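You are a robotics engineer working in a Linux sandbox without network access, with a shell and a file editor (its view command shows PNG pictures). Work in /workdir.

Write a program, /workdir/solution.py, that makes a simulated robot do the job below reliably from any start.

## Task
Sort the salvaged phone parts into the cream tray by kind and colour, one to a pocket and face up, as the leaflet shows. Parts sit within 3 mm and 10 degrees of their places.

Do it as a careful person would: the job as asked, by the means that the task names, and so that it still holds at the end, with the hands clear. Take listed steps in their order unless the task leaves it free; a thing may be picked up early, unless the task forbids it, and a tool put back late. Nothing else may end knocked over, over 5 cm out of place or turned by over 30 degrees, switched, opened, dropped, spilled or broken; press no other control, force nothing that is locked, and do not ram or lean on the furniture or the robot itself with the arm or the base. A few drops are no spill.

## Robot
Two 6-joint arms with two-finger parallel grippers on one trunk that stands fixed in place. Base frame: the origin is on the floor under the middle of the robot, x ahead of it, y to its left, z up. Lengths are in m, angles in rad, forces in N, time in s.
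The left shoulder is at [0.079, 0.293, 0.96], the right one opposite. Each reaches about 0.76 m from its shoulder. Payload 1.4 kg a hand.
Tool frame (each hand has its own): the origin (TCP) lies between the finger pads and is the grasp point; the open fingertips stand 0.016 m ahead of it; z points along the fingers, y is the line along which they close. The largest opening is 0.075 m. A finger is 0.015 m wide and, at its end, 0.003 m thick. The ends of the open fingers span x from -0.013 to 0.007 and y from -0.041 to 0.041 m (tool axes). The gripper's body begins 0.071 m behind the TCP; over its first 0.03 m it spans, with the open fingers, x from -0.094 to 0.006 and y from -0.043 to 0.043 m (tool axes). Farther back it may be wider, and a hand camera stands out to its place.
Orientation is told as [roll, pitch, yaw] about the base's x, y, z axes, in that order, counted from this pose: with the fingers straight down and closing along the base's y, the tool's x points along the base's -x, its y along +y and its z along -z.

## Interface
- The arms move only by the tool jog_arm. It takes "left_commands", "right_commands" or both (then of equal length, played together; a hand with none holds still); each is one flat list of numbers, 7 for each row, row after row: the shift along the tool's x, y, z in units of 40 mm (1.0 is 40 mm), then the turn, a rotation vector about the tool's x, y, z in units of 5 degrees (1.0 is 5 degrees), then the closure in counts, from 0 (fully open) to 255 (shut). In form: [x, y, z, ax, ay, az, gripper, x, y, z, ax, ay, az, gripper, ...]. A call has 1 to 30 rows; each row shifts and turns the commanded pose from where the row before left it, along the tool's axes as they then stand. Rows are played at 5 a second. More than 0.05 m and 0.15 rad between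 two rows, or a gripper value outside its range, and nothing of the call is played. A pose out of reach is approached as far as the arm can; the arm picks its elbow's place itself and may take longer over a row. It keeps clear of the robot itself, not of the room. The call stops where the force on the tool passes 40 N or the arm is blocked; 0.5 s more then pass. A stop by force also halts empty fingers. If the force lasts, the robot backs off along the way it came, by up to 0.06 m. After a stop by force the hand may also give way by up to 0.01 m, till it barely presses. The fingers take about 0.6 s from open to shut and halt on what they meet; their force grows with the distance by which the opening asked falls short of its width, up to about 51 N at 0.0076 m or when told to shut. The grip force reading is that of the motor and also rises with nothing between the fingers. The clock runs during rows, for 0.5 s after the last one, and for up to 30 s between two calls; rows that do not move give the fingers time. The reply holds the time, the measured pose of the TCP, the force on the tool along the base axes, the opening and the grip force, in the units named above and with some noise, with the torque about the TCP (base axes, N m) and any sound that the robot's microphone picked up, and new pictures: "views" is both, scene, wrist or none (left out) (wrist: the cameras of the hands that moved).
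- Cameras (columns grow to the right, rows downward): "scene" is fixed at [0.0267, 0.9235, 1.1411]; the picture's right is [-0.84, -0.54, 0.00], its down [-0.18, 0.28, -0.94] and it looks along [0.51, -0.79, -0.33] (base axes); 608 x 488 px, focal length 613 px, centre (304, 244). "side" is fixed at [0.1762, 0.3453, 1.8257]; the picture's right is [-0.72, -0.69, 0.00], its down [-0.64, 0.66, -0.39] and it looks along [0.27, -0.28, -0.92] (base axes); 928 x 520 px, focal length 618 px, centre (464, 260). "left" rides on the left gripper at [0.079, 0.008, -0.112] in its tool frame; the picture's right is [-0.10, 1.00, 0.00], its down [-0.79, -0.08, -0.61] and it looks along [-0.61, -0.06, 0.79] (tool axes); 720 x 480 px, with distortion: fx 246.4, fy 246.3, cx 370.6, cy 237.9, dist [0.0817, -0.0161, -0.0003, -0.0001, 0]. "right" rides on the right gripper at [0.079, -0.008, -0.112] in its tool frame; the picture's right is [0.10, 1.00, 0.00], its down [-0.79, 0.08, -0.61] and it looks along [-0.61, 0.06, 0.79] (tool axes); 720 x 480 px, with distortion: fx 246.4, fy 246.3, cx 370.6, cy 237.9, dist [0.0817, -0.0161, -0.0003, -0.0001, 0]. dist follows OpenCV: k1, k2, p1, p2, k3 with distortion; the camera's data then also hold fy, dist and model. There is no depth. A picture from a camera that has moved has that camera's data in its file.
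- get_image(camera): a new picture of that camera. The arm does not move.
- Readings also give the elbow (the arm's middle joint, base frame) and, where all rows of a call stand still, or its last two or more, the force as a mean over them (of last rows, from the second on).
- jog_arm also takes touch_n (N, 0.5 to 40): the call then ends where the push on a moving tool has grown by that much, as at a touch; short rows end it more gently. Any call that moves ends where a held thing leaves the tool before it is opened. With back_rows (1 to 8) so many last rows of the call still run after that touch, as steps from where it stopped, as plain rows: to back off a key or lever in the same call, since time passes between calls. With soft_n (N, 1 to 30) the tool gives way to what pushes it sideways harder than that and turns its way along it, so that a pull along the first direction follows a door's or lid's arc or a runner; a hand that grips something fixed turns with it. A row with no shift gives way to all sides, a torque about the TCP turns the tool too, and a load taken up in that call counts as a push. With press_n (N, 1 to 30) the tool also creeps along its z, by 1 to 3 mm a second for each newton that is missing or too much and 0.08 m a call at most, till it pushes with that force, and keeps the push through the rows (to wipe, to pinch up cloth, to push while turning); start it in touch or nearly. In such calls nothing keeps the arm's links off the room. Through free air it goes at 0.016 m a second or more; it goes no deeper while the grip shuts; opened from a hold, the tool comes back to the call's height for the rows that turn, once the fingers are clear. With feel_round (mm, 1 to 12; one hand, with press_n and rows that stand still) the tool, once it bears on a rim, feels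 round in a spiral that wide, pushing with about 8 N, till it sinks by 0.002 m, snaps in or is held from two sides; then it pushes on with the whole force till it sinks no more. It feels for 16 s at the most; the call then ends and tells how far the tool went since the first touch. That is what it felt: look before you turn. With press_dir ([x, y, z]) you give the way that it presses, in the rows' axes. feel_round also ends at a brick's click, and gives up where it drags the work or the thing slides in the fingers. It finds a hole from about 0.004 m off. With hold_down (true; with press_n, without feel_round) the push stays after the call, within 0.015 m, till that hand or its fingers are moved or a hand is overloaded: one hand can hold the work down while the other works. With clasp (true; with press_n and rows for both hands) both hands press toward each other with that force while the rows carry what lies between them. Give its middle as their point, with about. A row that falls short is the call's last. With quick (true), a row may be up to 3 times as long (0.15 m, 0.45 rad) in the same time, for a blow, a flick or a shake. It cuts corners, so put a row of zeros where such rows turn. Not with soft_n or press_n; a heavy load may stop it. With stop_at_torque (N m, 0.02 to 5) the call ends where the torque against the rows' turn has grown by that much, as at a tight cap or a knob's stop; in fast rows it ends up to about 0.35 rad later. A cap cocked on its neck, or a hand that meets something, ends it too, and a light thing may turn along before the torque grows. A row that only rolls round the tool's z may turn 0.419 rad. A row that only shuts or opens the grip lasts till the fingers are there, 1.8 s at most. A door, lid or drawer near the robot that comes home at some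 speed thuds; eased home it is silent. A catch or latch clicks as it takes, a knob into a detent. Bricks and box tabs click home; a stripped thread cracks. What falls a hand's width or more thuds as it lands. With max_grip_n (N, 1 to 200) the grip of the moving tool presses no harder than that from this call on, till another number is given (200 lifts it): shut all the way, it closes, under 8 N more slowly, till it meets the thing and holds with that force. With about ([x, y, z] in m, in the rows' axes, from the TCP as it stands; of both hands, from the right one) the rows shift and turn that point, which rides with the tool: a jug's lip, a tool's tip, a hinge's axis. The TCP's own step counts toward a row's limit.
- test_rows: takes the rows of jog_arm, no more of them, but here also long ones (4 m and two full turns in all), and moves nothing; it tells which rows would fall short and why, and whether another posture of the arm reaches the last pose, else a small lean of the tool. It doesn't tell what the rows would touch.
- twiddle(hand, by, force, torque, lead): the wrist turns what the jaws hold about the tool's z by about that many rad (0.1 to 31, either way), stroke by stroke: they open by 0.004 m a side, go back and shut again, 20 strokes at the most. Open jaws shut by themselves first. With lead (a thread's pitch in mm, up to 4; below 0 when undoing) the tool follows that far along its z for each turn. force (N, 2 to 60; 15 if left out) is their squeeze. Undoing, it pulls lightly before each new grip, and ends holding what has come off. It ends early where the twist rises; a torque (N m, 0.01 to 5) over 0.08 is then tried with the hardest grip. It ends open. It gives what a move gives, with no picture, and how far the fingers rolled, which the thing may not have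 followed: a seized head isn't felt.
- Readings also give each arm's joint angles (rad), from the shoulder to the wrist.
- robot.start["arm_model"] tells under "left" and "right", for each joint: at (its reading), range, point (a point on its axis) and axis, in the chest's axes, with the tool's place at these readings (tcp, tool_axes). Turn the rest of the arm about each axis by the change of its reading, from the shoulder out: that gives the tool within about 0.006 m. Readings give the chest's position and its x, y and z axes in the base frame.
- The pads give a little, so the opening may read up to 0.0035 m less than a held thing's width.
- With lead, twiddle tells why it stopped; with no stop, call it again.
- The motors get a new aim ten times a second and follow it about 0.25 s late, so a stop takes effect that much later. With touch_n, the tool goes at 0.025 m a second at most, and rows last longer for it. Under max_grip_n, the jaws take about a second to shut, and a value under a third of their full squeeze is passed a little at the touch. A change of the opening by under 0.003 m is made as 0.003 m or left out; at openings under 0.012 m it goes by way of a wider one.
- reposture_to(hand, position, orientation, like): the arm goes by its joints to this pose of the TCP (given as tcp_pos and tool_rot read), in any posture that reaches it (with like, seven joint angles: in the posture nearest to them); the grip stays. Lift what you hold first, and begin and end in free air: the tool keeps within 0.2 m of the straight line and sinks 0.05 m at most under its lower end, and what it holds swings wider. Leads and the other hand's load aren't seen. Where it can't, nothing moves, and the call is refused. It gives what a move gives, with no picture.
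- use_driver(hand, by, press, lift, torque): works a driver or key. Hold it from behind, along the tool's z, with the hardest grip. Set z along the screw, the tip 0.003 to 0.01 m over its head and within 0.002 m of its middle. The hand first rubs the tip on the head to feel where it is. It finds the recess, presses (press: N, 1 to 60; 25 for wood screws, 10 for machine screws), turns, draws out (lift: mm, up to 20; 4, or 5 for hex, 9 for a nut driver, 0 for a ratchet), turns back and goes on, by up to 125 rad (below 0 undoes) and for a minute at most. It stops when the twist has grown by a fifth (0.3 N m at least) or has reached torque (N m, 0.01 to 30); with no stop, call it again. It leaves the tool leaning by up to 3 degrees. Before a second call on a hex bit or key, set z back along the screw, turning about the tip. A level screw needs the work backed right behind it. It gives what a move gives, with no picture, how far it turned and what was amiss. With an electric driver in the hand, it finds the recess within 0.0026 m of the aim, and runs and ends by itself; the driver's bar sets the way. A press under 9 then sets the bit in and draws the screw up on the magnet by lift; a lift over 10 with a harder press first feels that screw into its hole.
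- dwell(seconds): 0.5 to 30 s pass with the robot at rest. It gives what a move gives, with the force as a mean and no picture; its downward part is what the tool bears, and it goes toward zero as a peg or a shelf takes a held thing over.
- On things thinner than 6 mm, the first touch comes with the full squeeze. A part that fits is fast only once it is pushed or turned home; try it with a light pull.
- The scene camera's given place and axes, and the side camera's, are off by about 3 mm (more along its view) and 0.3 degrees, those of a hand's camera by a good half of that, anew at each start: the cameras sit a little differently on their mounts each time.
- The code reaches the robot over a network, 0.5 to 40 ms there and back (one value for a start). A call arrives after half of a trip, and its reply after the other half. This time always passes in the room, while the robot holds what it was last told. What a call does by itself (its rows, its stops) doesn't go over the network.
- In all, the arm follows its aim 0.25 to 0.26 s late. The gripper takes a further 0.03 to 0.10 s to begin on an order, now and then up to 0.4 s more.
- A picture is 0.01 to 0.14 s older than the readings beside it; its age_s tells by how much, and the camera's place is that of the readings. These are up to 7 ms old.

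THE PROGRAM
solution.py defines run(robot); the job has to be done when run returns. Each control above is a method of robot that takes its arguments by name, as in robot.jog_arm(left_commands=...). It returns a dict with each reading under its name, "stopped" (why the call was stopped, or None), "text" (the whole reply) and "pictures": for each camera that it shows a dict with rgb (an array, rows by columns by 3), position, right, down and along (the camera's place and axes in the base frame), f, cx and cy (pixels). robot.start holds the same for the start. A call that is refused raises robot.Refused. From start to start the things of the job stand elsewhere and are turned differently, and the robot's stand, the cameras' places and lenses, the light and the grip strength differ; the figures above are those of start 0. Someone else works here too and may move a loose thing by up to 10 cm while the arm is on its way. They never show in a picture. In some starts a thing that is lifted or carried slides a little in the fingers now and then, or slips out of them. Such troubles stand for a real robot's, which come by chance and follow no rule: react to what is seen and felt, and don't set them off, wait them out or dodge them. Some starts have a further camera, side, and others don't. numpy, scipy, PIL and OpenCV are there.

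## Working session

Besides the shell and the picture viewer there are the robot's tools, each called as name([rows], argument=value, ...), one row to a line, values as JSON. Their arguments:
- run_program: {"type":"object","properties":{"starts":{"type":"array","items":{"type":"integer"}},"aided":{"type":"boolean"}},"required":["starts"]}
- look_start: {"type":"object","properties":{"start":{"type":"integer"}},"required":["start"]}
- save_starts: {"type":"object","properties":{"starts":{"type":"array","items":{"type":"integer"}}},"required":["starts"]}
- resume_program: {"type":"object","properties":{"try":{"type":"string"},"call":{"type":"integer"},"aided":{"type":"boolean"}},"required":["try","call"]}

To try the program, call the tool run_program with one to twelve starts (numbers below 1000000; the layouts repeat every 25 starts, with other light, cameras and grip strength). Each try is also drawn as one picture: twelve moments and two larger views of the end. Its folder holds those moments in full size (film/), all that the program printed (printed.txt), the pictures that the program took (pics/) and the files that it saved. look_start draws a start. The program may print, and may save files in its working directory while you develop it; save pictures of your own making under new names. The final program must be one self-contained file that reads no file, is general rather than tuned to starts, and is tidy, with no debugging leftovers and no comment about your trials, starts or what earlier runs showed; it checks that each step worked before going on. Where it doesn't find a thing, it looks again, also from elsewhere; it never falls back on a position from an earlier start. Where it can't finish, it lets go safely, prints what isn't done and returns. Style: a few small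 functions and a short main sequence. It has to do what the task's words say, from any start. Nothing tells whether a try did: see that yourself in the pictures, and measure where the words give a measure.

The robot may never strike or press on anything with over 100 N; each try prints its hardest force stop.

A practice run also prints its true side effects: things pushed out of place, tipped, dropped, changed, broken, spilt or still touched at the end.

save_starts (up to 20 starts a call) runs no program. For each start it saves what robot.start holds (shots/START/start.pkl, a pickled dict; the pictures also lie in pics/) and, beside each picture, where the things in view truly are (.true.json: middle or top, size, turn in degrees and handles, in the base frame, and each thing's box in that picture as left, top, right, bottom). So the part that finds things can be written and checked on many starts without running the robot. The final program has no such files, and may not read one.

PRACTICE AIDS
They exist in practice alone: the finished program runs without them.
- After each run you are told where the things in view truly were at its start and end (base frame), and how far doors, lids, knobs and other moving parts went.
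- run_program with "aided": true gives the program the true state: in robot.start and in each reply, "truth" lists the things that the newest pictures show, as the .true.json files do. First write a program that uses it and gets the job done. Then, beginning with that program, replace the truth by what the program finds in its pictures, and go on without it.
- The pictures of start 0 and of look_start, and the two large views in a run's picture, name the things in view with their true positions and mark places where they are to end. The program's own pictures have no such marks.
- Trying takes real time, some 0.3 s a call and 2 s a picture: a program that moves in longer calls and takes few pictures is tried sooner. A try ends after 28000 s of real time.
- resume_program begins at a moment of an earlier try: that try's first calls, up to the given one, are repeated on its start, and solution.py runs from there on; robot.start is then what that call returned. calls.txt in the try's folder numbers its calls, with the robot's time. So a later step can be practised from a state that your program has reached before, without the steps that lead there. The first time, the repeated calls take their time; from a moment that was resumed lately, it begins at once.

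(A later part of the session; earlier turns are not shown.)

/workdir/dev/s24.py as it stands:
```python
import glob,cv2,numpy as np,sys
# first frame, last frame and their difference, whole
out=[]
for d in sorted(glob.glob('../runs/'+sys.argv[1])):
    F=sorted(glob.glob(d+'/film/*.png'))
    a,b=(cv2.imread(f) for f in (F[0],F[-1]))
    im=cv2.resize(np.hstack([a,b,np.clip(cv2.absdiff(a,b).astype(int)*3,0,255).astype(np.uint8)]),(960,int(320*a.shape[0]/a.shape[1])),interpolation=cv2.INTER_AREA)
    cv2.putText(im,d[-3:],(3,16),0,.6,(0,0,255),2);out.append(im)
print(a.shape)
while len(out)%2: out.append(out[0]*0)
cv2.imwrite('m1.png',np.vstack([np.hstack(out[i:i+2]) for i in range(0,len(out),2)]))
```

View /workdir/dev/m1.png

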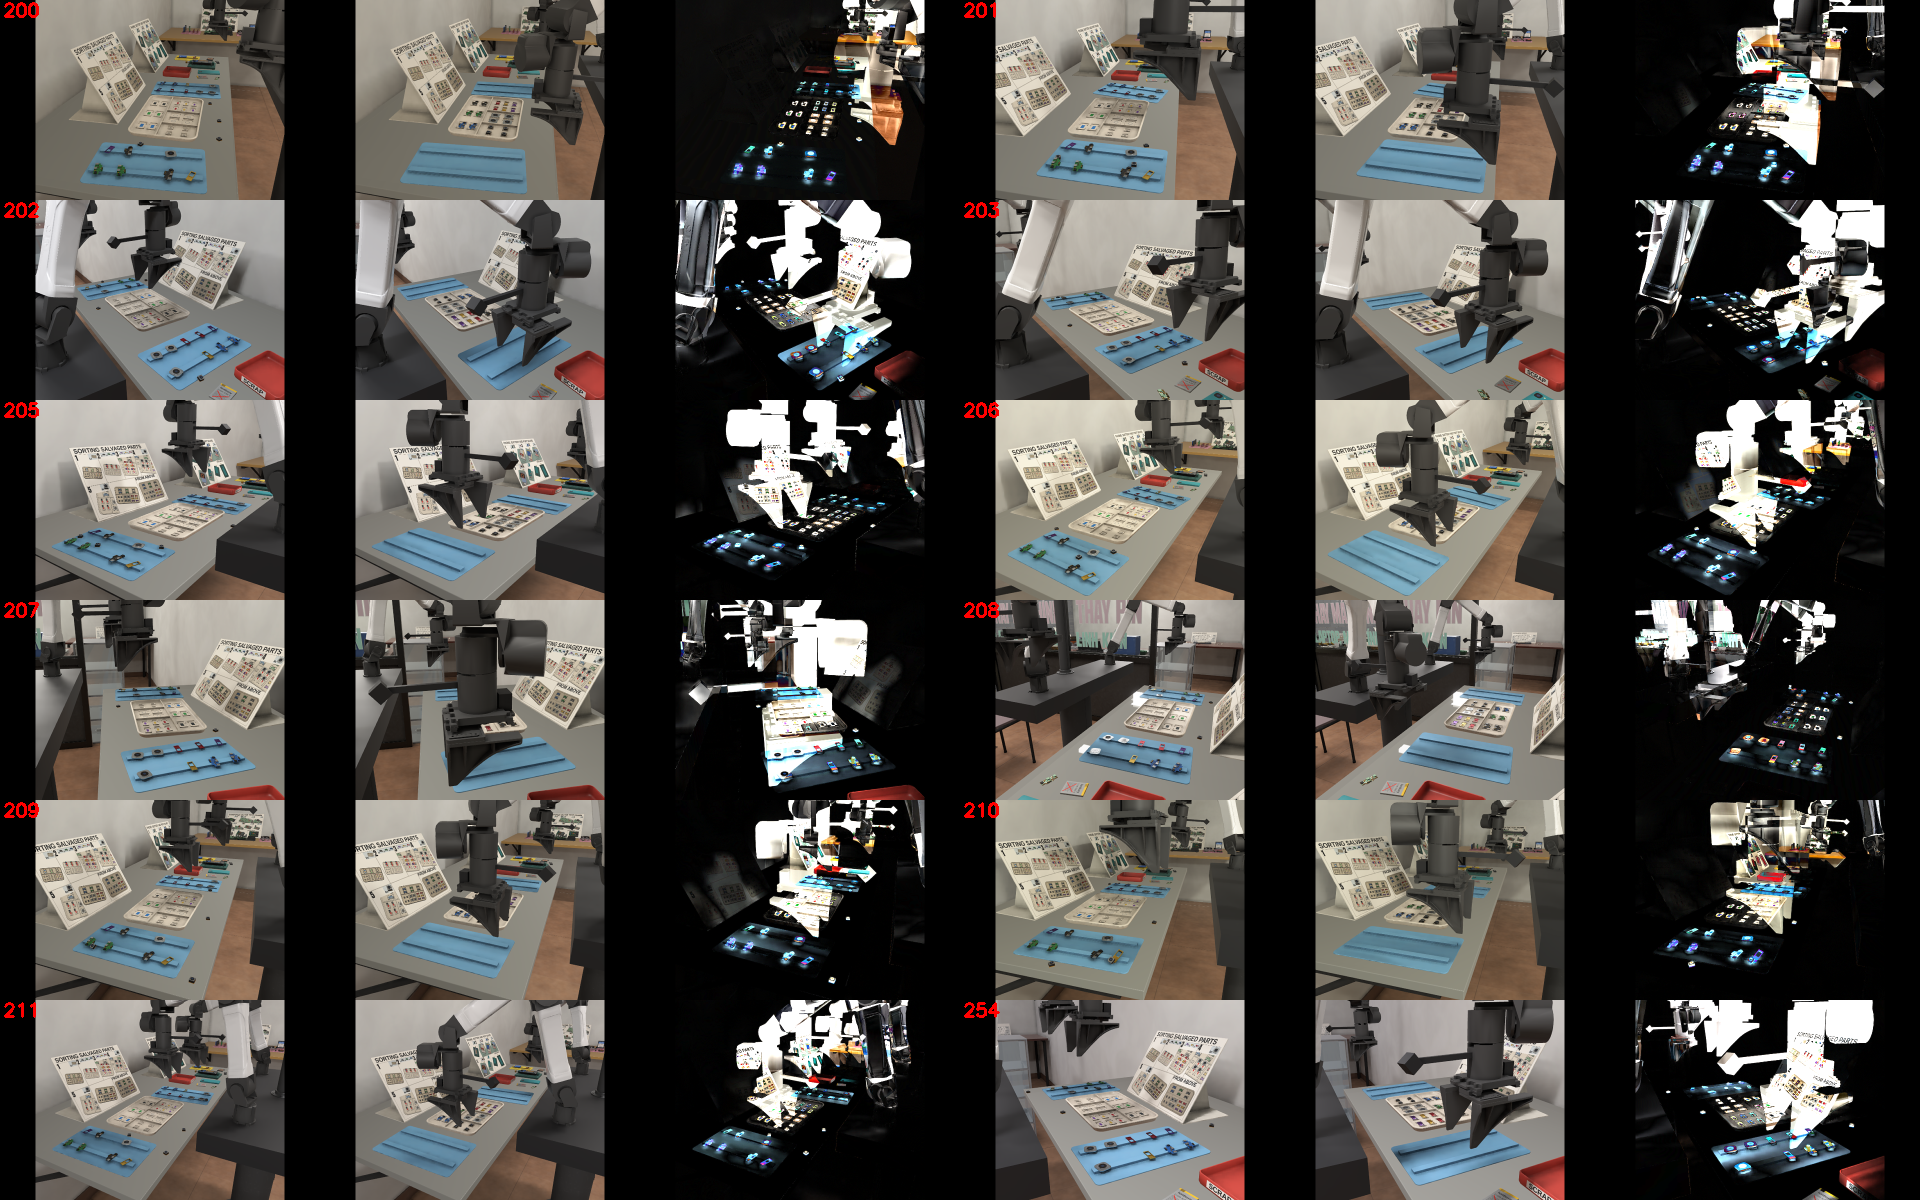

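```bash
cd /workdir/runs; for d in 056_*; do echo "$d: $(grep -ciE 'left the|leaves|slipp|thud' $d/calls.txt)"; done; head -5 056_start200/calls.txt | cut -c1-300; cut -d' ' -f1-100 056_*/calls.txt | grep -oiE '(stopped|heard|sound)[^;]*' | sort | uniq -c | sort -rn | head; grep -niE 'stop|thud' 054_start194/calls.txt | cut -c1-220 | head -20; cat 054_start194/printed.txt; ls; cat ../dev/log.py | head -40
```

```text
056_start200: 0
056_start201: 0
056_start202: 0
056_start203: 0
056_start205: 0
056_start206: 0
056_start207: 0
056_start208: 0
056_start209: 0
056_start210: 0
056_start211: 0
056_start254: 0
1 2.5 s jog_arm
2 8.0 s jog_arm
3 8.1 s get_image
4 12.2 s jog_arm
5 12.2 s get_image
Trouble with a green board: it slipped.
Trouble with a green board: it did not get there.
Trouble with a green board: it did not get there.
Trouble with a bezel: it is in its pocket after all.
Trouble with a bezel: it did not get there.
Not done: no green board in its pocket.
003_start2
004_start2
005_start12
006_start2
007_start2
008_start2
009_start2
010_start2
011_start2
012_start25
012_start26
013_start26
014_start26
015_start29
015_start35
015_start39
015_start43
015_start45
015_start47
016_start26
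017_start26
018_start26
019_start26
020_start26
021_start26
022_start35
022_start43
023_start43
024_start43
025_start12
026_start60
026_start62
027_start50
027_start54
027_start64
027_start68
028_start60
028_start64
029_start60
029_start64
030_start76
030_start79
030_start85
030_start89
030_start95
030_start97
031_start75
031_start77
031_start78
031_start80
031_start81
031_start82
031_start83
031_start84
032_start75
032_start82
033_start75
033_start83
034_start86
034_start88
034_start90
034_start91
034_start92
034_start94
035_start101
035_start87
035_start91
035_start93
035_start94
035_start96
035_start98
035_start99
036_start76
036_start91
036_start98
036_start99
037_start100
037_start102
037_start103
037_start104
037_start105
037_start106
037_start124
037_start126
038_start124
038_start126
039_start124
039_start149
040_start104
040_start124
040_start149
040_start174
041_start107
041_start108
041_start109
041_start110
041_start111
041_start112
041_start113
041_start114
041_start115
041_start116
041_start117
041_start118
042_start119
042_start120
042_start121
042_start122
042_start123
042_start125
042_start127
042_start128
042_start129
042_start130
042_start131
042_start151
043_start114
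043_start119
043_start123
043_start127
043_start129
043_start151
044_start132
044_start133
044_start134
044_start135
044_start136
044_start137
044_start138
044_start139
044_start140
044_start141
044_start143
044_start144
045_start142
045_start145
045_start146
045_start147
045_start148
045_start150
045_start152
045_start153
045_start154
045_start155
045_start156
045_start199
046_start157
046_start158
046_start159
046_start160
046_start161
046_start162
046_start163
046_start164
046_start165
046_start166
046_start167
046_start168
051_start161
052_start161
052_start169
052_start170
052_start171
052_start172
052_start305
052_start312
052_start317
052_start322
052_start333
052_start336
052_start354
053_start175
053_start176
053_start177
053_start178
053_start179
053_start180
053_start181
053_start182
053_start183
053_start184
053_start185
053_start186
054_start187
054_start188
054_start189
054_start190
054_start191
054_start192
054_start193
054_start194
054_start195
054_start196
054_start204
054_start229
056_start200
056_start201
056_start202
056_start203
056_start205
056_start206
056_start207
056_start208
056_start209
056_start210
056_start211
056_start254


# ================================================================ development wrapper
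import pickle, sys, time
np.set_printoptions(precision=1,suppress=True,linewidth=200)
class Cut(Exception): pass
CUT=1400
class Recorder:
    def __init__(s,robot):
        s.r=robot;s.start=robot.start;s.Refused=robot.Refused;s.log=[];s.views=[];s.notes=open('notes.txt','w');s.scenes=[];s.locs=[];s.hands=[]
    def __getattr__(s,name):
        def call(**k):
            if len(s.log)>CUT: raise Cut()
            o=getattr(s.r,name)(**k)
            s.log.append((name,k,{**o,'pictures':{c:{a:b for a,b in p.items() if a!='rgb'} for c,p in o.get('pictures',{}).items()}}))
            if o.get("stopped"): note('   STOPPED',str(o['stopped'])[:150])
            elif 'sound' in o['text'] or 'heard' in o['text']: note('   SOUND',[l for l in o['text'].split('\n') if 'sound' in l or 'heard' in l])
            return o
        return call
    def save(s):
        pickle.dump((s.start,s.log),open('log.pkl','wb'))
        pickle.dump([(i,a.side,a.mount,w,v.T,getattr(v,'share',0),n) for i,a,w,v,n in s.views],open('views.pkl','wb'));pickle.dump({a.side:a.corrections for i,a,w,v,n in s.views},open('wb.pkl','wb'))
        pickle.dump((s.locs,s.hands),open('locs.pkl','wb'));pickle.dump(s.scenes,open('scenes.pkl','wb'));s.notes.close()
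REC=None
def note(*a): print(len(REC.log),*a,file=REC.notes,flush=True)
def mm(T,O=np.eye(4)): return diff(T,O)*1e3
def wrap(owner,name):
    def deco(f):
        g=globals() if owner is None else None
        old=g[name] if g else getattr(owner,name)
        new=lambda *a,**k:f(old,*a,**k)
        g.__setitem__(name,new) if g else setattr(owner,name,new)
    return deco
class Light: pass
def kn(k): return 'side' if k is ON_ITS_SIDE else 'down' if k is MODULE_BACK else k.name+'_back'*k.tumbled
@wrap(Arm,'look')
def _(old,a):
    r=REC
    for k,e in enumerate(r.views[:-30]):
        if isinstance(e[3],View): l=Light();l.T=e[3].T;l.share=getattr(e[3],'share',0);r.views[k]=(*e[:3],l,e[4])
```

run_program(starts=[194,229,212,213,214,215,216,217,218,219,220,221])

```text
start 194: the program ran to its end; ended at 1392 s after 774 calls; force stops 0; side effects: none; picture: runs/057_start194/film.png
truly, at the start (base frame, m): charge port board middle [0.508, -0.239, 0.732], turned 84.0 degrees; charge port board middle [0.572, -0.233, 0.732], turned -101.0 degrees; charge port board middle [0.488, 0.465, 0.732], turned 96.0 degrees; charge port board middle [0.55, 0.46, 0.732], turned 96.0 degrees; charge port board middle [0.484, 0.373, 0.732], turned -89.0 degrees; charge port board middle [0.365, 0.475, 0.732], turned -101.0 degrees; dual sim holder middle [0.436, -0.153, 0.731], turned -86.0 degrees; dual sim holder middle [0.503, -0.147, 0.731], turned 96.0 degrees; dual sim holder middle [0.446, -0.247, 0.731], turned 93.0 degrees; dual sim holder middle [0.307, 0.48, 0.731], turned -116.0 degrees; dual sim holder middle [0.565, -0.141, 0.731], turned -95.0 degrees; dual sim holder middle [0.54, 0.368, 0.731], turned 70.0 degrees; camera bezel middle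 [0.319, -0.165, 0.731], turned -102.0 degrees; camera module middle [0.598, 0.161, 0.724], turned -61.0 degrees; camera bezel middle [0.323, -0.257, 0.731], turned -72.0 degrees; camera module middle [0.322, -0.122, 0.727], turned -106.0 degrees
truly, at the end (base frame, m): charge port board middle [0.516, 0.209, 0.729], turned -92.0 degrees; charge port board middle [0.478, 0.209, 0.729], turned -90.0 degrees; charge port board middle [0.478, 0.11, 0.729], turned -90.0 degrees; charge port board middle [0.517, 0.109, 0.729], turned -90.0 degrees; charge port board middle [0.515, 0.009, 0.729], turned -89.0 degrees; charge port board middle [0.477, 0.009, 0.729], turned -91.0 degrees; dual sim holder middle [0.422, 0.044, 0.728], turned -91.0 degrees; dual sim holder middle [0.422, -0.014, 0.728], turned -89.0 degrees; dual sim holder middle [0.388, 0.044, 0.728], turned -90.0 degrees; dual sim holder middle [0.387, -0.015, 0.728], turned -89.0 degrees; dual sim holder middle [0.352, 0.045, 0.728], turned -91.0 degrees; dual sim holder middle [0.353, -0.014, 0.728], turned -90.0 degrees; camera bezel middle [0.361, 0.152, 0.728], turned -91.0 degrees; camera module middle [0.361, 0.245, 0.731], turned 178.0 degrees; camera bezel middle [0.36, 0.107, 0.728], turned 91.0 degrees; camera module middle [0.36, 0.206, 0.731], turned -90.0 degrees
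All parts are in their pockets.

start 229: the program ran to its end; ended at 1152 s after 696 calls; force stops 0; side effects: none; picture: runs/057_start229/film.png
truly, at the start (base frame, m): charge port board middle [0.492, -0.302, 0.732], turned 78.0 degrees; charge port board middle [0.557, -0.303, 0.732], turned -107.0 degrees; charge port board middle [0.545, 0.417, 0.732], turned 102.0 degrees; charge port board middle [0.608, 0.419, 0.732], turned 103.0 degrees; charge port board middle [0.553, 0.326, 0.732], turned -82.0 degrees; charge port board middle [0.422, 0.412, 0.732], turned -94.0 degrees; dual sim holder middle [0.43, -0.21, 0.731], turned -92.0 degrees; dual sim holder middle [0.497, -0.21, 0.731], turned 91.0 degrees; dual sim holder middle [0.43, -0.303, 0.731], turned 87.0 degrees; dual sim holder middle [0.364, 0.41, 0.731], turned -109.0 degrees; dual sim holder middle [0.56, -0.21, 0.731], turned -101.0 degrees; dual sim holder middle [0.609, 0.327, 0.731], turned 77.0 degrees; camera bezel middle [0.312, -0.21, 0.731], turned -108.0 degrees; camera module middle [0.259, 0.433, 0.724], turned 19.0 degrees; camera bezel middle [0.307, -0.301, 0.731], turned -78.0 degrees; camera module middle [0.715, -0.222, 0.724], turned 130.0 degrees
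truly, at the end (base frame, m): charge port board middle [0.527, 0.16, 0.729], turned -90.0 degrees; charge port board middle [0.566, 0.159, 0.729], turned -91.0 degrees; charge port board middle [0.567, 0.06, 0.729], turned -90.0 degrees; charge port board middle [0.527, 0.06, 0.729], turned -90.0 degrees; charge port board middle [0.567, -0.04, 0.729], turned -90.0 degrees; charge port board middle [0.527, -0.04, 0.729], turned -89.0 degrees; dual sim holder middle [0.472, -0.064, 0.728], turned -90.0 degrees; dual sim holder middle [0.472, -0.005, 0.728], turned -88.0 degrees; dual sim holder middle [0.438, -0.006, 0.728], turned -90.0 degrees; dual sim holder middle [0.437, -0.064, 0.728], turned -88.0 degrees; dual sim holder middle [0.402, -0.005, 0.728], turned -89.0 degrees; dual sim holder middle [0.402, -0.065, 0.728], turned -89.0 degrees; camera bezel middle [0.412, 0.102, 0.728], turned 1.0 degrees; camera module middle [0.411, 0.195, 0.731], turned -90.0 degrees; camera bezel middle [0.41, 0.057, 0.728], turned -89.0 degrees; camera module middle [0.412, 0.157, 0.731], turned 180.0 degrees
All parts are in their pockets.

start 212: the program ran to its end; ended at 1505 s after 812 calls; force stops 0; side effects: none; picture: runs/057_start212/film.png
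truly, at the start (base frame, m): charge port board middle [0.454, -0.273, 0.732], turned 77.0 degrees; charge port board middle [0.519, -0.275, 0.732], turned -108.0 degrees; charge port board middle [0.485, 0.446, 0.732], turned 99.0 degrees; charge port board middle [0.547, 0.444, 0.732], turned 99.0 degrees; charge port board middle [0.486, 0.354, 0.732], turned -86.0 degrees; charge port board middle [0.362, 0.45, 0.732], turned -98.0 degrees; dual sim holder middle [0.393, -0.179, 0.731], turned -93.0 degrees; dual sim holder middle [0.46, -0.181, 0.731], turned 90.0 degrees; dual sim holder middle [0.392, -0.273, 0.731], turned 86.0 degrees; dual sim holder middle [0.303, 0.452, 0.731], turned -113.0 degrees; dual sim holder middle [0.523, -0.182, 0.731], turned -102.0 degrees; dual sim holder middle [0.542, 0.352, 0.731], turned 73.0 degrees; camera bezel middle [0.275, -0.178, 0.731], turned -109.0 degrees; camera module middle [0.209, 0.06, 0.724], turned -116.0 degrees; camera bezel middle [0.268, -0.27, 0.731], turned -79.0 degrees; camera module middle [0.541, -0.146, 0.727], turned 117.0 degrees
truly, at the end (base frame, m): charge port board middle [0.478, 0.209, 0.729], turned -91.0 degrees; charge port board middle [0.516, 0.209, 0.729], turned -92.0 degrees; charge port board middle [0.477, 0.109, 0.729], turned -90.0 degrees; charge port board middle [0.516, 0.108, 0.729], turned -90.0 degrees; charge port board middle [0.516, 0.009, 0.729], turned -89.0 degrees; charge port board middle [0.477, 0.009, 0.729], turned -89.0 degrees; dual sim holder middle [0.422, 0.045, 0.728], turned -93.0 degrees; dual sim holder middle [0.422, -0.014, 0.728], turned -90.0 degrees; dual sim holder middle [0.386, 0.044, 0.728], turned -90.0 degrees; dual sim holder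 middle [0.387, -0.015, 0.728], turned -92.0 degrees; dual sim holder middle [0.353, 0.044, 0.728], turned -91.0 degrees; dual sim holder middle [0.352, -0.015, 0.728], turned -90.0 degrees; camera bezel middle [0.362, 0.152, 0.728], turned 0.0 degrees; camera module middle [0.411, 0.207, 0.731], turned 0.0 degrees; camera bezel middle [0.36, 0.106, 0.728], turned 1.0 degrees; camera module middle [0.361, 0.205, 0.731], turned -90.0 degrees
Trouble with a blue board: it did not get there.
Trouble with a blue board: the hand did not settle.
Trouble with a green board: it did not get there.
Trouble with a bezel: it did not get there.
Trouble with a bezel: the fingers missed it.
Trouble with a module: it is in its pocket after all.
All parts are in their pockets.

start 213: the program ran to its end; ended at 1216 s after 733 calls; force stops 0; side effects: none; picture: runs/057_start213/film.png
truly, at the start (base frame, m): charge port board middle [0.564, -0.317, 0.732], turned 67.0 degrees; charge port board middle [0.628, -0.331, 0.732], turned -118.0 degrees; charge port board middle [0.563, 0.415, 0.732], turned 105.0 degrees; charge port board middle [0.625, 0.42, 0.732], turned 106.0 degrees; charge port board middle [0.575, 0.324, 0.732], turned -79.0 degrees; charge port board middle [0.44, 0.405, 0.732], turned -91.0 degrees; dual sim holder middle [0.521, -0.214, 0.731], turned -103.0 degrees; dual sim holder middle [0.587, -0.228, 0.731], turned 79.0 degrees; dual sim holder middle [0.504, -0.306, 0.731], turned 76.0 degrees; dual sim holder middle [0.382, 0.4, 0.731], turned -106.0 degrees; dual sim holder middle [0.649, -0.24, 0.731], turned -112.0 degrees; dual sim holder middle [0.63, 0.329, 0.731], turned 79.0 degrees; camera bezel middle [0.406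, -0.191, 0.731], turned -120.0 degrees; camera module middle [0.505, 0.271, 0.727], turned -65.0 degrees; camera bezel middle [0.383, -0.28, 0.731], turned -89.0 degrees; camera module middle [0.553, -0.287, 0.727], turned 147.0 degrees
truly, at the end (base frame, m): charge port board middle [0.616, 0.159, 0.729], turned -89.0 degrees; charge port board middle [0.576, 0.16, 0.729], turned -90.0 degrees; charge port board middle [0.616, 0.06, 0.729], turned -89.0 degrees; charge port board middle [0.577, 0.06, 0.729], turned -88.0 degrees; charge port board middle [0.616, -0.04, 0.729], turned -88.0 degrees; charge port board middle [0.577, -0.04, 0.729], turned -90.0 degrees; dual sim holder middle [0.522, -0.004, 0.728], turned -92.0 degrees; dual sim holder middle [0.522, -0.064, 0.728], turned -89.0 degrees; dual sim holder middle [0.487, -0.005, 0.728], turned -88.0 degrees; dual sim holder middle [0.486, -0.064, 0.728], turned -91.0 degrees; dual sim holder middle [0.452, -0.005, 0.728], turned -91.0 degrees; dual sim holder middle [0.452, -0.064, 0.728], turned -89.0 degrees; camera bezel middle [0.462, 0.103, 0.728], turned -90.0 degrees; camera module middle [0.513, 0.195, 0.731], turned -91.0 degrees; camera bezel middle [0.462, 0.057, 0.728], turned -90.0 degrees; camera module middle [0.462, 0.157, 0.731], turned -91.0 degrees
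Trouble with a black board: the hand did not settle.
All parts are in their pockets.

start 214: the program ran to its end; ended at 1654 s after 915 calls; force stops 0; side effects: none; picture: runs/057_start214/film.png
truly, at the start (base frame, m): charge port board middle [0.519, -0.326, 0.732], turned 77.0 degrees; charge port board middle [0.583, -0.329, 0.732], turned -108.0 degrees; charge port board middle [0.571, 0.369, 0.732], turned 102.0 degrees; charge port board middle [0.634, 0.371, 0.732], turned 103.0 degrees; charge port board middle [0.579, 0.278, 0.732], turned -82.0 degrees; charge port board middle [0.449, 0.365, 0.732], turned -94.0 degrees; dual sim holder middle [0.459, -0.232, 0.731], turned -93.0 degrees; dual sim holder middle [0.526, -0.234, 0.731], turned 89.0 degrees; dual sim holder middle [0.457, -0.329, 0.736], turned 85.0 degrees; dual sim holder middle [0.39, 0.363, 0.731], turned -109.0 degrees; dual sim holder middle [0.589, -0.236, 0.731], turned -102.0 degrees; dual sim holder middle [0.635, 0.279, 0.731], turned 77.0 degrees; camera bezel middle [0.341, -0.229, 0.731], turned -110.0 degrees; camera module middle [0.354, 0.321, 0.727], turned 96.0 degrees; camera bezel middle [0.333, -0.321, 0.731], turned -80.0 degrees; camera module middle [0.448, -0.342, 0.731], turned -13.0 degrees
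truly, at the end (base frame, m): charge port board middle [0.566, 0.11, 0.729], turned -90.0 degrees; charge port board middle [0.527, 0.11, 0.729], turned -91.0 degrees; charge port board middle [0.565, 0.01, 0.729], turned -90.0 degrees; charge port board middle [0.526, 0.01, 0.729], turned -88.0 degrees; charge port board middle [0.565, -0.09, 0.729], turned -90.0 degrees; charge port board middle [0.526, -0.089, 0.729], turned -92.0 degrees; dual sim holder middle [0.471, -0.054, 0.728], turned -91.0 degrees; dual sim holder middle [0.471, -0.113, 0.728], turned -90.0 degrees; dual sim holder middle [0.437, -0.054, 0.728], turned -89.0 degrees; dual sim holder middle [0.436, -0.113, 0.728], turned -88.0 degrees; dual sim holder middle [0.401, -0.054, 0.728], turned -92.0 degrees; dual sim holder middle [0.4, -0.113, 0.728], turned -92.0 degrees; camera bezel middle [0.412, 0.054, 0.728], turned -2.0 degrees; camera module middle [0.463, 0.109, 0.731], turned 90.0 degrees; camera bezel middle [0.41, 0.008, 0.728], turned 1.0 degrees; camera module middle [0.411, 0.107, 0.731], turned 91.0 degrees
Trouble with a red holder: it did not get there.
Trouble with a red holder: it did not get there.
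Trouble with a yellow holder: it is in its pocket after all.
All parts are in their pockets.

start 215: the program ran to its end; ended at 1158 s after 715 calls; force stops 0; side effects: none; picture: runs/057_start215/film.png
truly, at the start (base frame, m): charge port board middle [0.49, -0.277, 0.732], turned 79.0 degrees; charge port board middle [0.555, -0.276, 0.732], turned -105.0 degrees; charge port board middle [0.559, 0.463, 0.732], turned 101.0 degrees; charge port board middle [0.622, 0.464, 0.732], turned 102.0 degrees; charge port board middle [0.565, 0.372, 0.732], turned -83.0 degrees; charge port board middle [0.436, 0.461, 0.732], turned -95.0 degrees; dual sim holder middle [0.426, -0.186, 0.731], turned -91.0 degrees; dual sim holder middle [0.493, -0.185, 0.731], turned 92.0 degrees; dual sim holder middle [0.429, -0.279, 0.731], turned 89.0 degrees; dual sim holder middle [0.378, 0.461, 0.731], turned -110.0 degrees; dual sim holder middle [0.556, -0.183, 0.731], turned -100.0 degrees; dual sim holder middle [0.621, 0.372, 0.731], turned 76.0 degrees; camera bezel middle [0.308, -0.188, 0.731], turned -107.0 degrees; camera module middle [0.312, 0.117, 0.724], turned 73.0 degrees; camera bezel middle [0.305, -0.28, 0.731], turned -77.0 degrees; camera module middle [0.53, -0.181, 0.734], turned 49.0 degrees
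truly, at the end (base frame, m): charge port board middle [0.527, 0.21, 0.729], turned -88.0 degrees; charge port board middle [0.566, 0.21, 0.729], turned -90.0 degrees; charge port board middle [0.566, 0.11, 0.729], turned -91.0 degrees; charge port board middle [0.527, 0.11, 0.729], turned -91.0 degrees; charge port board middle [0.566, 0.01, 0.729], turned -89.0 degrees; charge port board middle [0.527, 0.009, 0.729], turned -91.0 degrees; dual sim holder middle [0.471, -0.014, 0.728], turned -91.0 degrees; dual sim holder middle [0.472, 0.045, 0.728], turned -89.0 degrees; dual sim holder middle [0.437, 0.045, 0.728], turned -90.0 degrees; dual sim holder middle [0.437, -0.014, 0.728], turned -91.0 degrees; dual sim holder middle [0.402, 0.046, 0.728], turned -92.0 degrees; dual sim holder middle [0.402, -0.014, 0.728], turned -92.0 degrees; camera bezel middle [0.41, 0.153, 0.728], turned -91.0 degrees; camera module middle [0.463, 0.207, 0.731], turned 88.0 degrees; camera bezel middle [0.41, 0.107, 0.728], turned 91.0 degrees; camera module middle [0.411, 0.207, 0.731], turned 89.0 degrees
All parts are in their pockets.

start 216: the program ran to its end; ended at 1422 s after 822 calls; force stops 0; side effects: none; picture: runs/057_start216/film.png
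truly, at the start (base frame, m): charge port board middle [0.535, -0.32, 0.732], turned 78.0 degrees; charge port board middle [0.6, -0.321, 0.732], turned -107.0 degrees; charge port board middle [0.513, 0.418, 0.732], turned 98.0 degrees; charge port board middle [0.576, 0.415, 0.732], turned 98.0 degrees; charge port board middle [0.513, 0.326, 0.732], turned -87.0 degrees; charge port board middle [0.39, 0.423, 0.732], turned -99.0 degrees; dual sim holder middle [0.473, -0.228, 0.731], turned -92.0 degrees; dual sim holder middle [0.54, -0.228, 0.731], turned 91.0 degrees; dual sim holder middle [0.474, -0.321, 0.731], turned 87.0 degrees; dual sim holder middle [0.332, 0.426, 0.731], turned -114.0 degrees; dual sim holder middle [0.603, -0.228, 0.731], turned -101.0 degrees; dual sim holder middle [0.569, 0.323, 0.731], turned 72.0 degrees; camera bezel middle [0.355, -0.228, 0.731], turned -108.0 degrees; camera module middle [0.472, 0.468, 0.727], turned -55.0 degrees; camera bezel middle [0.35, -0.32, 0.731], turned -78.0 degrees; camera module middle [0.357, -0.191, 0.727], turned -137.0 degrees
truly, at the end (base frame, m): charge port board middle [0.566, 0.16, 0.729], turned -90.0 degrees; charge port board middle [0.527, 0.16, 0.729], turned -90.0 degrees; charge port board middle [0.528, 0.059, 0.729], turned -90.0 degrees; charge port board middle [0.566, 0.06, 0.729], turned -91.0 degrees; charge port board middle [0.567, -0.04, 0.729], turned -91.0 degrees; charge port board middle [0.527, -0.04, 0.729], turned -91.0 degrees; dual sim holder middle [0.472, -0.005, 0.728], turned -90.0 degrees; dual sim holder middle [0.472, -0.064, 0.728], turned -88.0 degrees; dual sim holder middle [0.437, -0.005, 0.728], turned -92.0 degrees; dual sim holder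 middle [0.436, -0.064, 0.728], turned -90.0 degrees; dual sim holder middle [0.401, -0.004, 0.728], turned -90.0 degrees; dual sim holder middle [0.402, -0.064, 0.728], turned -92.0 degrees; camera bezel middle [0.412, 0.102, 0.728], turned 0.0 degrees; camera module middle [0.412, 0.195, 0.731], turned 180.0 degrees; camera bezel middle [0.411, 0.057, 0.728], turned 0.0 degrees; camera module middle [0.411, 0.157, 0.731], turned 180.0 degrees
Trouble with a blue board: it is not there.
Trouble with a red holder: it is not there.
Trouble with a yellow holder: the fingers missed it.
Trouble with a module: the hand did not settle.
All parts are in their pockets.

start 217: the program ran to its end; ended at 1123 s after 653 calls; force stops 0; side effects: none; picture: runs/057_start217/film.png
truly, at the start (base frame, m): charge port board middle [0.558, -0.448, 0.732], turned 71.0 degrees; charge port board middle [0.623, -0.457, 0.732], turned -114.0 degrees; charge port board middle [0.513, 0.323, 0.732], turned 98.0 degrees; charge port board middle [0.575, 0.319, 0.732], turned 98.0 degrees; charge port board middle [0.512, 0.231, 0.732], turned -87.0 degrees; charge port board middle [0.39, 0.329, 0.732], turned -99.0 degrees; dual sim holder middle [0.508, -0.348, 0.731], turned -99.0 degrees; dual sim holder middle [0.575, -0.357, 0.731], turned 83.0 degrees; dual sim holder middle [0.497, -0.441, 0.731], turned 80.0 degrees; dual sim holder middle [0.332, 0.332, 0.731], turned -114.0 degrees; dual sim holder middle [0.637, -0.365, 0.731], turned -108.0 degrees; dual sim holder middle [0.568, 0.228, 0.731], turned 72.0 degrees; camera bezel middle [0.391, -0.333, 0.731], turned -116.0 degrees; camera module middle [0.499, 0.271, 0.727], turned 68.0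 degrees; camera bezel middle [0.375, -0.424, 0.731], turned -85.0 degrees; camera module middle [0.436, -0.363, 0.727], turned 79.0 degrees
truly, at the end (base frame, m): charge port board middle [0.566, 0.06, 0.729], turned -93.0 degrees; charge port board middle [0.528, 0.059, 0.729], turned -91.0 degrees; charge port board middle [0.527, -0.041, 0.729], turned -91.0 degrees; charge port board middle [0.566, -0.041, 0.729], turned -90.0 degrees; charge port board middle [0.566, -0.141, 0.729], turned -92.0 degrees; charge port board middle [0.527, -0.14, 0.729], turned -91.0 degrees; dual sim holder middle [0.472, -0.105, 0.728], turned -90.0 degrees; dual sim holder middle [0.472, -0.164, 0.728], turned -90.0 degrees; dual sim holder middle [0.436, -0.106, 0.728], turned -91.0 degrees; dual sim holder middle [0.437, -0.164, 0.728], turned -90.0 degrees; dual sim holder middle [0.403, -0.105, 0.728], turned -90.0 degrees; dual sim holder middle [0.402, -0.165, 0.728], turned -90.0 degrees; camera bezel middle [0.41, 0.003, 0.728], turned -92.0 degrees; camera module middle [0.463, 0.058, 0.731], turned 90.0 degrees; camera bezel middle [0.411, -0.043, 0.728], turned 1.0 degrees; camera module middle [0.41, 0.057, 0.731], turned -91.0 degrees
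Trouble with a black board: it is not there.
All parts are in their pockets.

start 218: the program ran to its end; ended at 1268 s after 788 calls; force stops 0; side effects: none; picture: runs/057_start218/film.png
truly, at the start (base frame, m): charge port board middle [0.571, -0.329, 0.732], turned 72.0 degrees; charge port board middle [0.636, -0.336, 0.732], turned -112.0 degrees; charge port board middle [0.469, 0.411, 0.732], turned 101.0 degrees; charge port board middle [0.532, 0.411, 0.732], turned 101.0 degrees; charge port board middle [0.474, 0.319, 0.732], turned -84.0 degrees; charge port board middle [0.346, 0.41, 0.732], turned -96.0 degrees; dual sim holder middle [0.519, -0.23, 0.731], turned -98.0 degrees; dual sim holder middle [0.586, -0.238, 0.731], turned 85.0 degrees; dual sim holder middle [0.51, -0.324, 0.731], turned 81.0 degrees; dual sim holder middle [0.288, 0.41, 0.731], turned -111.0 degrees; dual sim holder middle [0.648, -0.244, 0.731], turned -107.0 degrees; dual sim holder middle [0.53, 0.319, 0.731], turned 75.0 degrees; camera bezel middle [0.401, -0.219, 0.731], turned -114.0 degrees; camera module middle [0.302, 0.492, 0.724], turned 69.0 degrees; camera bezel middle [0.387, -0.31, 0.731], turned -84.0 degrees; camera module middle [0.579, -0.244, 0.736], turned 61.0 degrees
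truly, at the end (base frame, m): charge port board middle [0.516, 0.16, 0.729], turned -90.0 degrees; charge port board middle [0.477, 0.16, 0.729], turned -92.0 degrees; charge port board middle [0.478, 0.059, 0.729], turned -92.0 degrees; charge port board middle [0.517, 0.06, 0.729], turned -91.0 degrees; charge port board middle [0.516, -0.04, 0.729], turned -87.0 degrees; charge port board middle [0.476, -0.041, 0.729], turned -90.0 degrees; dual sim holder middle [0.422, -0.006, 0.728], turned -88.0 degrees; dual sim holder middle [0.422, -0.065, 0.728], turned -91.0 degrees; dual sim holder middle [0.387, -0.005, 0.728], turned -89.0 degrees; dual sim holder middle [0.387, -0.064, 0.728], turned -91.0 degrees; dual sim holder middle [0.352, -0.065, 0.728], turned -91.0 degrees; dual sim holder middle [0.352, -0.005, 0.728], turned -92.0 degrees; camera bezel middle [0.413, 0.056, 0.728], turned 0.0 degrees; camera module middle [0.361, 0.194, 0.731], turned 0.0 degrees; camera bezel middle [0.362, 0.057, 0.728], turned 0.0 degrees; camera module middle [0.361, 0.157, 0.731], turned -92.0 degrees
All parts are in their pockets.

start 219: the program ran to its end; ended at 1453 s after 819 calls; force stops 0; side effects: none; picture: runs/057_start219/film.png
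truly, at the start (base frame, m): charge port board middle [0.508, -0.239, 0.732], turned 84.0 degrees; charge port board middle [0.572, -0.233, 0.732], turned -101.0 degrees; charge port board middle [0.488, 0.465, 0.732], turned 96.0 degrees; charge port board middle [0.55, 0.46, 0.732], turned 96.0 degrees; charge port board middle [0.484, 0.373, 0.732], turned -89.0 degrees; charge port board middle [0.365, 0.475, 0.732], turned -101.0 degrees; dual sim holder middle [0.436, -0.153, 0.731], turned -86.0 degrees; dual sim holder middle [0.503, -0.147, 0.731], turned 96.0 degrees; dual sim holder middle [0.446, -0.247, 0.731], turned 93.0 degrees; dual sim holder middle [0.307, 0.48, 0.731], turned -116.0 degrees; dual sim holder middle [0.565, -0.141, 0.731], turned -95.0 degrees; dual sim holder middle [0.54, 0.368, 0.731], turned 70.0 degrees; camera bezel middle [0.319, -0.165, 0.731], turned -102.0 degrees; camera module middle [0.598, 0.161, 0.724], turned -61.0 degrees; camera bezel middle [0.323, -0.257, 0.731], turned -72.0 degrees; camera module middle [0.322, -0.122, 0.727], turned -106.0 degrees
truly, at the end (base frame, m): charge port board middle [0.517, 0.209, 0.729], turned -90.0 degrees; charge port board middle [0.478, 0.21, 0.729], turned -90.0 degrees; charge port board middle [0.478, 0.11, 0.729], turned -90.0 degrees; charge port board middle [0.517, 0.109, 0.729], turned -92.0 degrees; charge port board middle [0.516, 0.009, 0.729], turned -91.0 degrees; charge port board middle [0.478, 0.01, 0.729], turned -90.0 degrees; dual sim holder middle [0.422, 0.045, 0.728], turned -89.0 degrees; dual sim holder middle [0.422, -0.014, 0.728], turned -90.0 degrees; dual sim holder middle [0.388, 0.045, 0.728], turned -89.0 degrees; dual sim holder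 middle [0.387, -0.014, 0.728], turned -89.0 degrees; dual sim holder middle [0.352, 0.044, 0.728], turned -90.0 degrees; dual sim holder middle [0.352, -0.014, 0.728], turned -89.0 degrees; camera bezel middle [0.36, 0.153, 0.728], turned -91.0 degrees; camera module middle [0.361, 0.245, 0.731], turned -91.0 degrees; camera bezel middle [0.36, 0.106, 0.728], turned 1.0 degrees; camera module middle [0.361, 0.206, 0.731], turned -88.0 degrees
Trouble with a blue board: it did not get there.
All parts are in their pockets.

start 220: the program ran to its end; ended at 1255 s after 707 calls; force stops 0; side effects: none; picture: runs/057_start220/film.png
truly, at the start (base frame, m): charge port board middle [0.545, -0.327, 0.732], turned 80.0 degrees; charge port board middle [0.609, -0.325, 0.732], turned -104.0 degrees; charge port board middle [0.569, 0.36, 0.732], turned 94.0 degrees; charge port board middle [0.631, 0.353, 0.732], turned 94.0 degrees; charge port board middle [0.562, 0.269, 0.732], turned -91.0 degrees; charge port board middle [0.446, 0.374, 0.732], turned -103.0 degrees; dual sim holder middle [0.478, -0.237, 0.731], turned -90.0 degrees; dual sim holder middle [0.546, -0.235, 0.731], turned 93.0 degrees; dual sim holder middle [0.483, -0.33, 0.731], turned 90.0 degrees; dual sim holder middle [0.388, 0.381, 0.731], turned -118.0 degrees; dual sim holder middle [0.608, -0.232, 0.731], turned -99.0 degrees; dual sim holder middle [0.618, 0.262, 0.731], turned 68.0 degrees; camera bezel middle [0.36, -0.242, 0.731], turned -106.0 degrees; camera module middle [0.428, 0.399, 0.727], turned 157.0 degrees; camera bezel middle [0.359, -0.334, 0.731], turned -76.0 degrees; camera module middle [0.498, -0.442, 0.724], turned 66.0 degrees
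truly, at the end (base frame, m): charge port board middle [0.577, 0.11, 0.729], turned -90.0 degrees; charge port board middle [0.617, 0.11, 0.729], turned -90.0 degrees; charge port board middle [0.578, 0.009, 0.729], turned -90.0 degrees; charge port board middle [0.615, 0.011, 0.729], turned -90.0 degrees; charge port board middle [0.616, -0.091, 0.729], turned -90.0 degrees; charge port board middle [0.577, -0.09, 0.729], turned -92.0 degrees; dual sim holder middle [0.521, -0.114, 0.728], turned -91.0 degrees; dual sim holder middle [0.523, -0.055, 0.728], turned -89.0 degrees; dual sim holder middle [0.487, -0.055, 0.728], turned -91.0 degrees; dual sim holder middle [0.486, -0.115, 0.728], turned -90.0 degrees; dual sim holder middle [0.453, -0.055, 0.728], turned -90.0 degrees; dual sim holder middle [0.452, -0.114, 0.728], turned -90.0 degrees; camera bezel middle [0.46, 0.053, 0.728], turned -90.0 degrees; camera module middle [0.46, 0.145, 0.731], turned 90.0 degrees; camera bezel middle [0.461, 0.007, 0.728], turned -91.0 degrees; camera module middle [0.46, 0.107, 0.731], turned -180.0 degrees
Trouble with a module: it is not there.
All parts are in their pockets.

start 221: the program ran to its end; ended at 1161 s after 692 calls; force stops 0; side effects: none; picture: runs/057_start221/film.png
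truly, at the start (base frame, m): charge port board middle [0.514, -0.317, 0.732], turned 72.0 degrees; charge port board middle [0.578, -0.324, 0.732], turned -113.0 degrees; charge port board middle [0.508, 0.399, 0.732], turned 94.0 degrees; charge port board middle [0.57, 0.392, 0.732], turned 95.0 degrees; charge port board middle [0.502, 0.308, 0.732], turned -90.0 degrees; charge port board middle [0.386, 0.412, 0.732], turned -102.0 degrees; dual sim holder middle [0.461, -0.218, 0.731], turned -98.0 degrees; dual sim holder middle [0.528, -0.226, 0.731], turned 85.0 degrees; dual sim holder middle [0.452, -0.312, 0.731], turned 81.0 degrees; dual sim holder middle [0.327, 0.419, 0.731], turned -117.0 degrees; dual sim holder middle [0.59, -0.232, 0.731], turned -107.0 degrees; dual sim holder middle [0.558, 0.301, 0.731], turned 69.0 degrees; camera bezel middle [0.344, -0.207, 0.731], turned -114.0 degrees; camera module middle [0.332, 0.146, 0.724], turned -164.0 degrees; camera bezel middle [0.329, -0.297, 0.731], turned -84.0 degrees; camera module middle [0.523, -0.347, 0.727], turned 41.0 degrees
truly, at the end (base frame, m): charge port board middle [0.566, 0.159, 0.729], turned -90.0 degrees; charge port board middle [0.527, 0.16, 0.729], turned -89.0 degrees; charge port board middle [0.528, 0.059, 0.729], turned -91.0 degrees; charge port board middle [0.566, 0.059, 0.729], turned -90.0 degrees; charge port board middle [0.566, -0.04, 0.729], turned -89.0 degrees; charge port board middle [0.527, -0.041, 0.729], turned -90.0 degrees; dual sim holder middle [0.472, -0.006, 0.728], turned -90.0 degrees; dual sim holder middle [0.472, -0.065, 0.728], turned -89.0 degrees; dual sim holder middle [0.437, -0.006, 0.728], turned -91.0 degrees; dual sim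 holder middle [0.437, -0.064, 0.728], turned -87.0 degrees; dual sim holder middle [0.402, -0.005, 0.728], turned -89.0 degrees; dual sim holder middle [0.402, -0.064, 0.728], turned -91.0 degrees; camera bezel middle [0.41, 0.103, 0.728], turned -1.0 degrees; camera module middle [0.462, 0.195, 0.731], turned -90.0 degrees; camera bezel middle [0.411, 0.057, 0.728], turned -4.0 degrees; camera module middle [0.41, 0.157, 0.731], turned -179.0 degrees
All parts are in their pockets.
```

```bash
cd /workdir/dev; python s24.py '057*'; cp m1.png m_057_fl.png
cat > s25.py <<'E'
import sys,json,glob,cv2,numpy as np
# the first picture of the last tray check with the left hand (after the last release), bezels and modules
out=[]
for d in sorted(sum((glob.glob(f'../runs/{a}') for a in sys.argv[1:]),[])):
    F=sorted(glob.glob(d+'/pics/*left.png'),key=lambda f:int(f.split('/')[-1].split('_')[0]))
    f=F[-4]
    im=cv2.imread(f)[40:340,130:620]
    cv2.putText(im,d[-3:]+' #'+f.split('/')[-1][:-4]+' of '+F[-1].split('/')[-1][:-4],(3,16),0,.6,(0,0,255),2);out.append(im)
while len(out)%3: out.append(out[0]*0)
cv2.imwrite('m1.png',np.vstack([np.hstack(out[i:i+3]) for i in range(0,len(out),3)]))
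E
python s25.py '057*'; cp m1.png m_057_close.png; ls ../runs/057_start212; cat ../runs/057_start212/pics/$(ls ../runs/057_start212/pics | grep json | sed -n 50p)
```

```text
(400, 640, 3)
calls.txt
film
film.png
pics
printed.txt
solution.py
{"position": [0.2843, 0.2193, 0.8528], "right": [0.9861, -0.156, 0.0568], "down": [-0.13, -0.5131, 0.8484], "along": [-0.1032, -0.844, -0.5262], "f": 246.4, "cx": 370.6, "cy": 237.9, "fy": 246.3, "dist": [0.0817, -0.0161, -0.0003, -0.0001, 0], "model": "radial", "age_s": 0.114}
```

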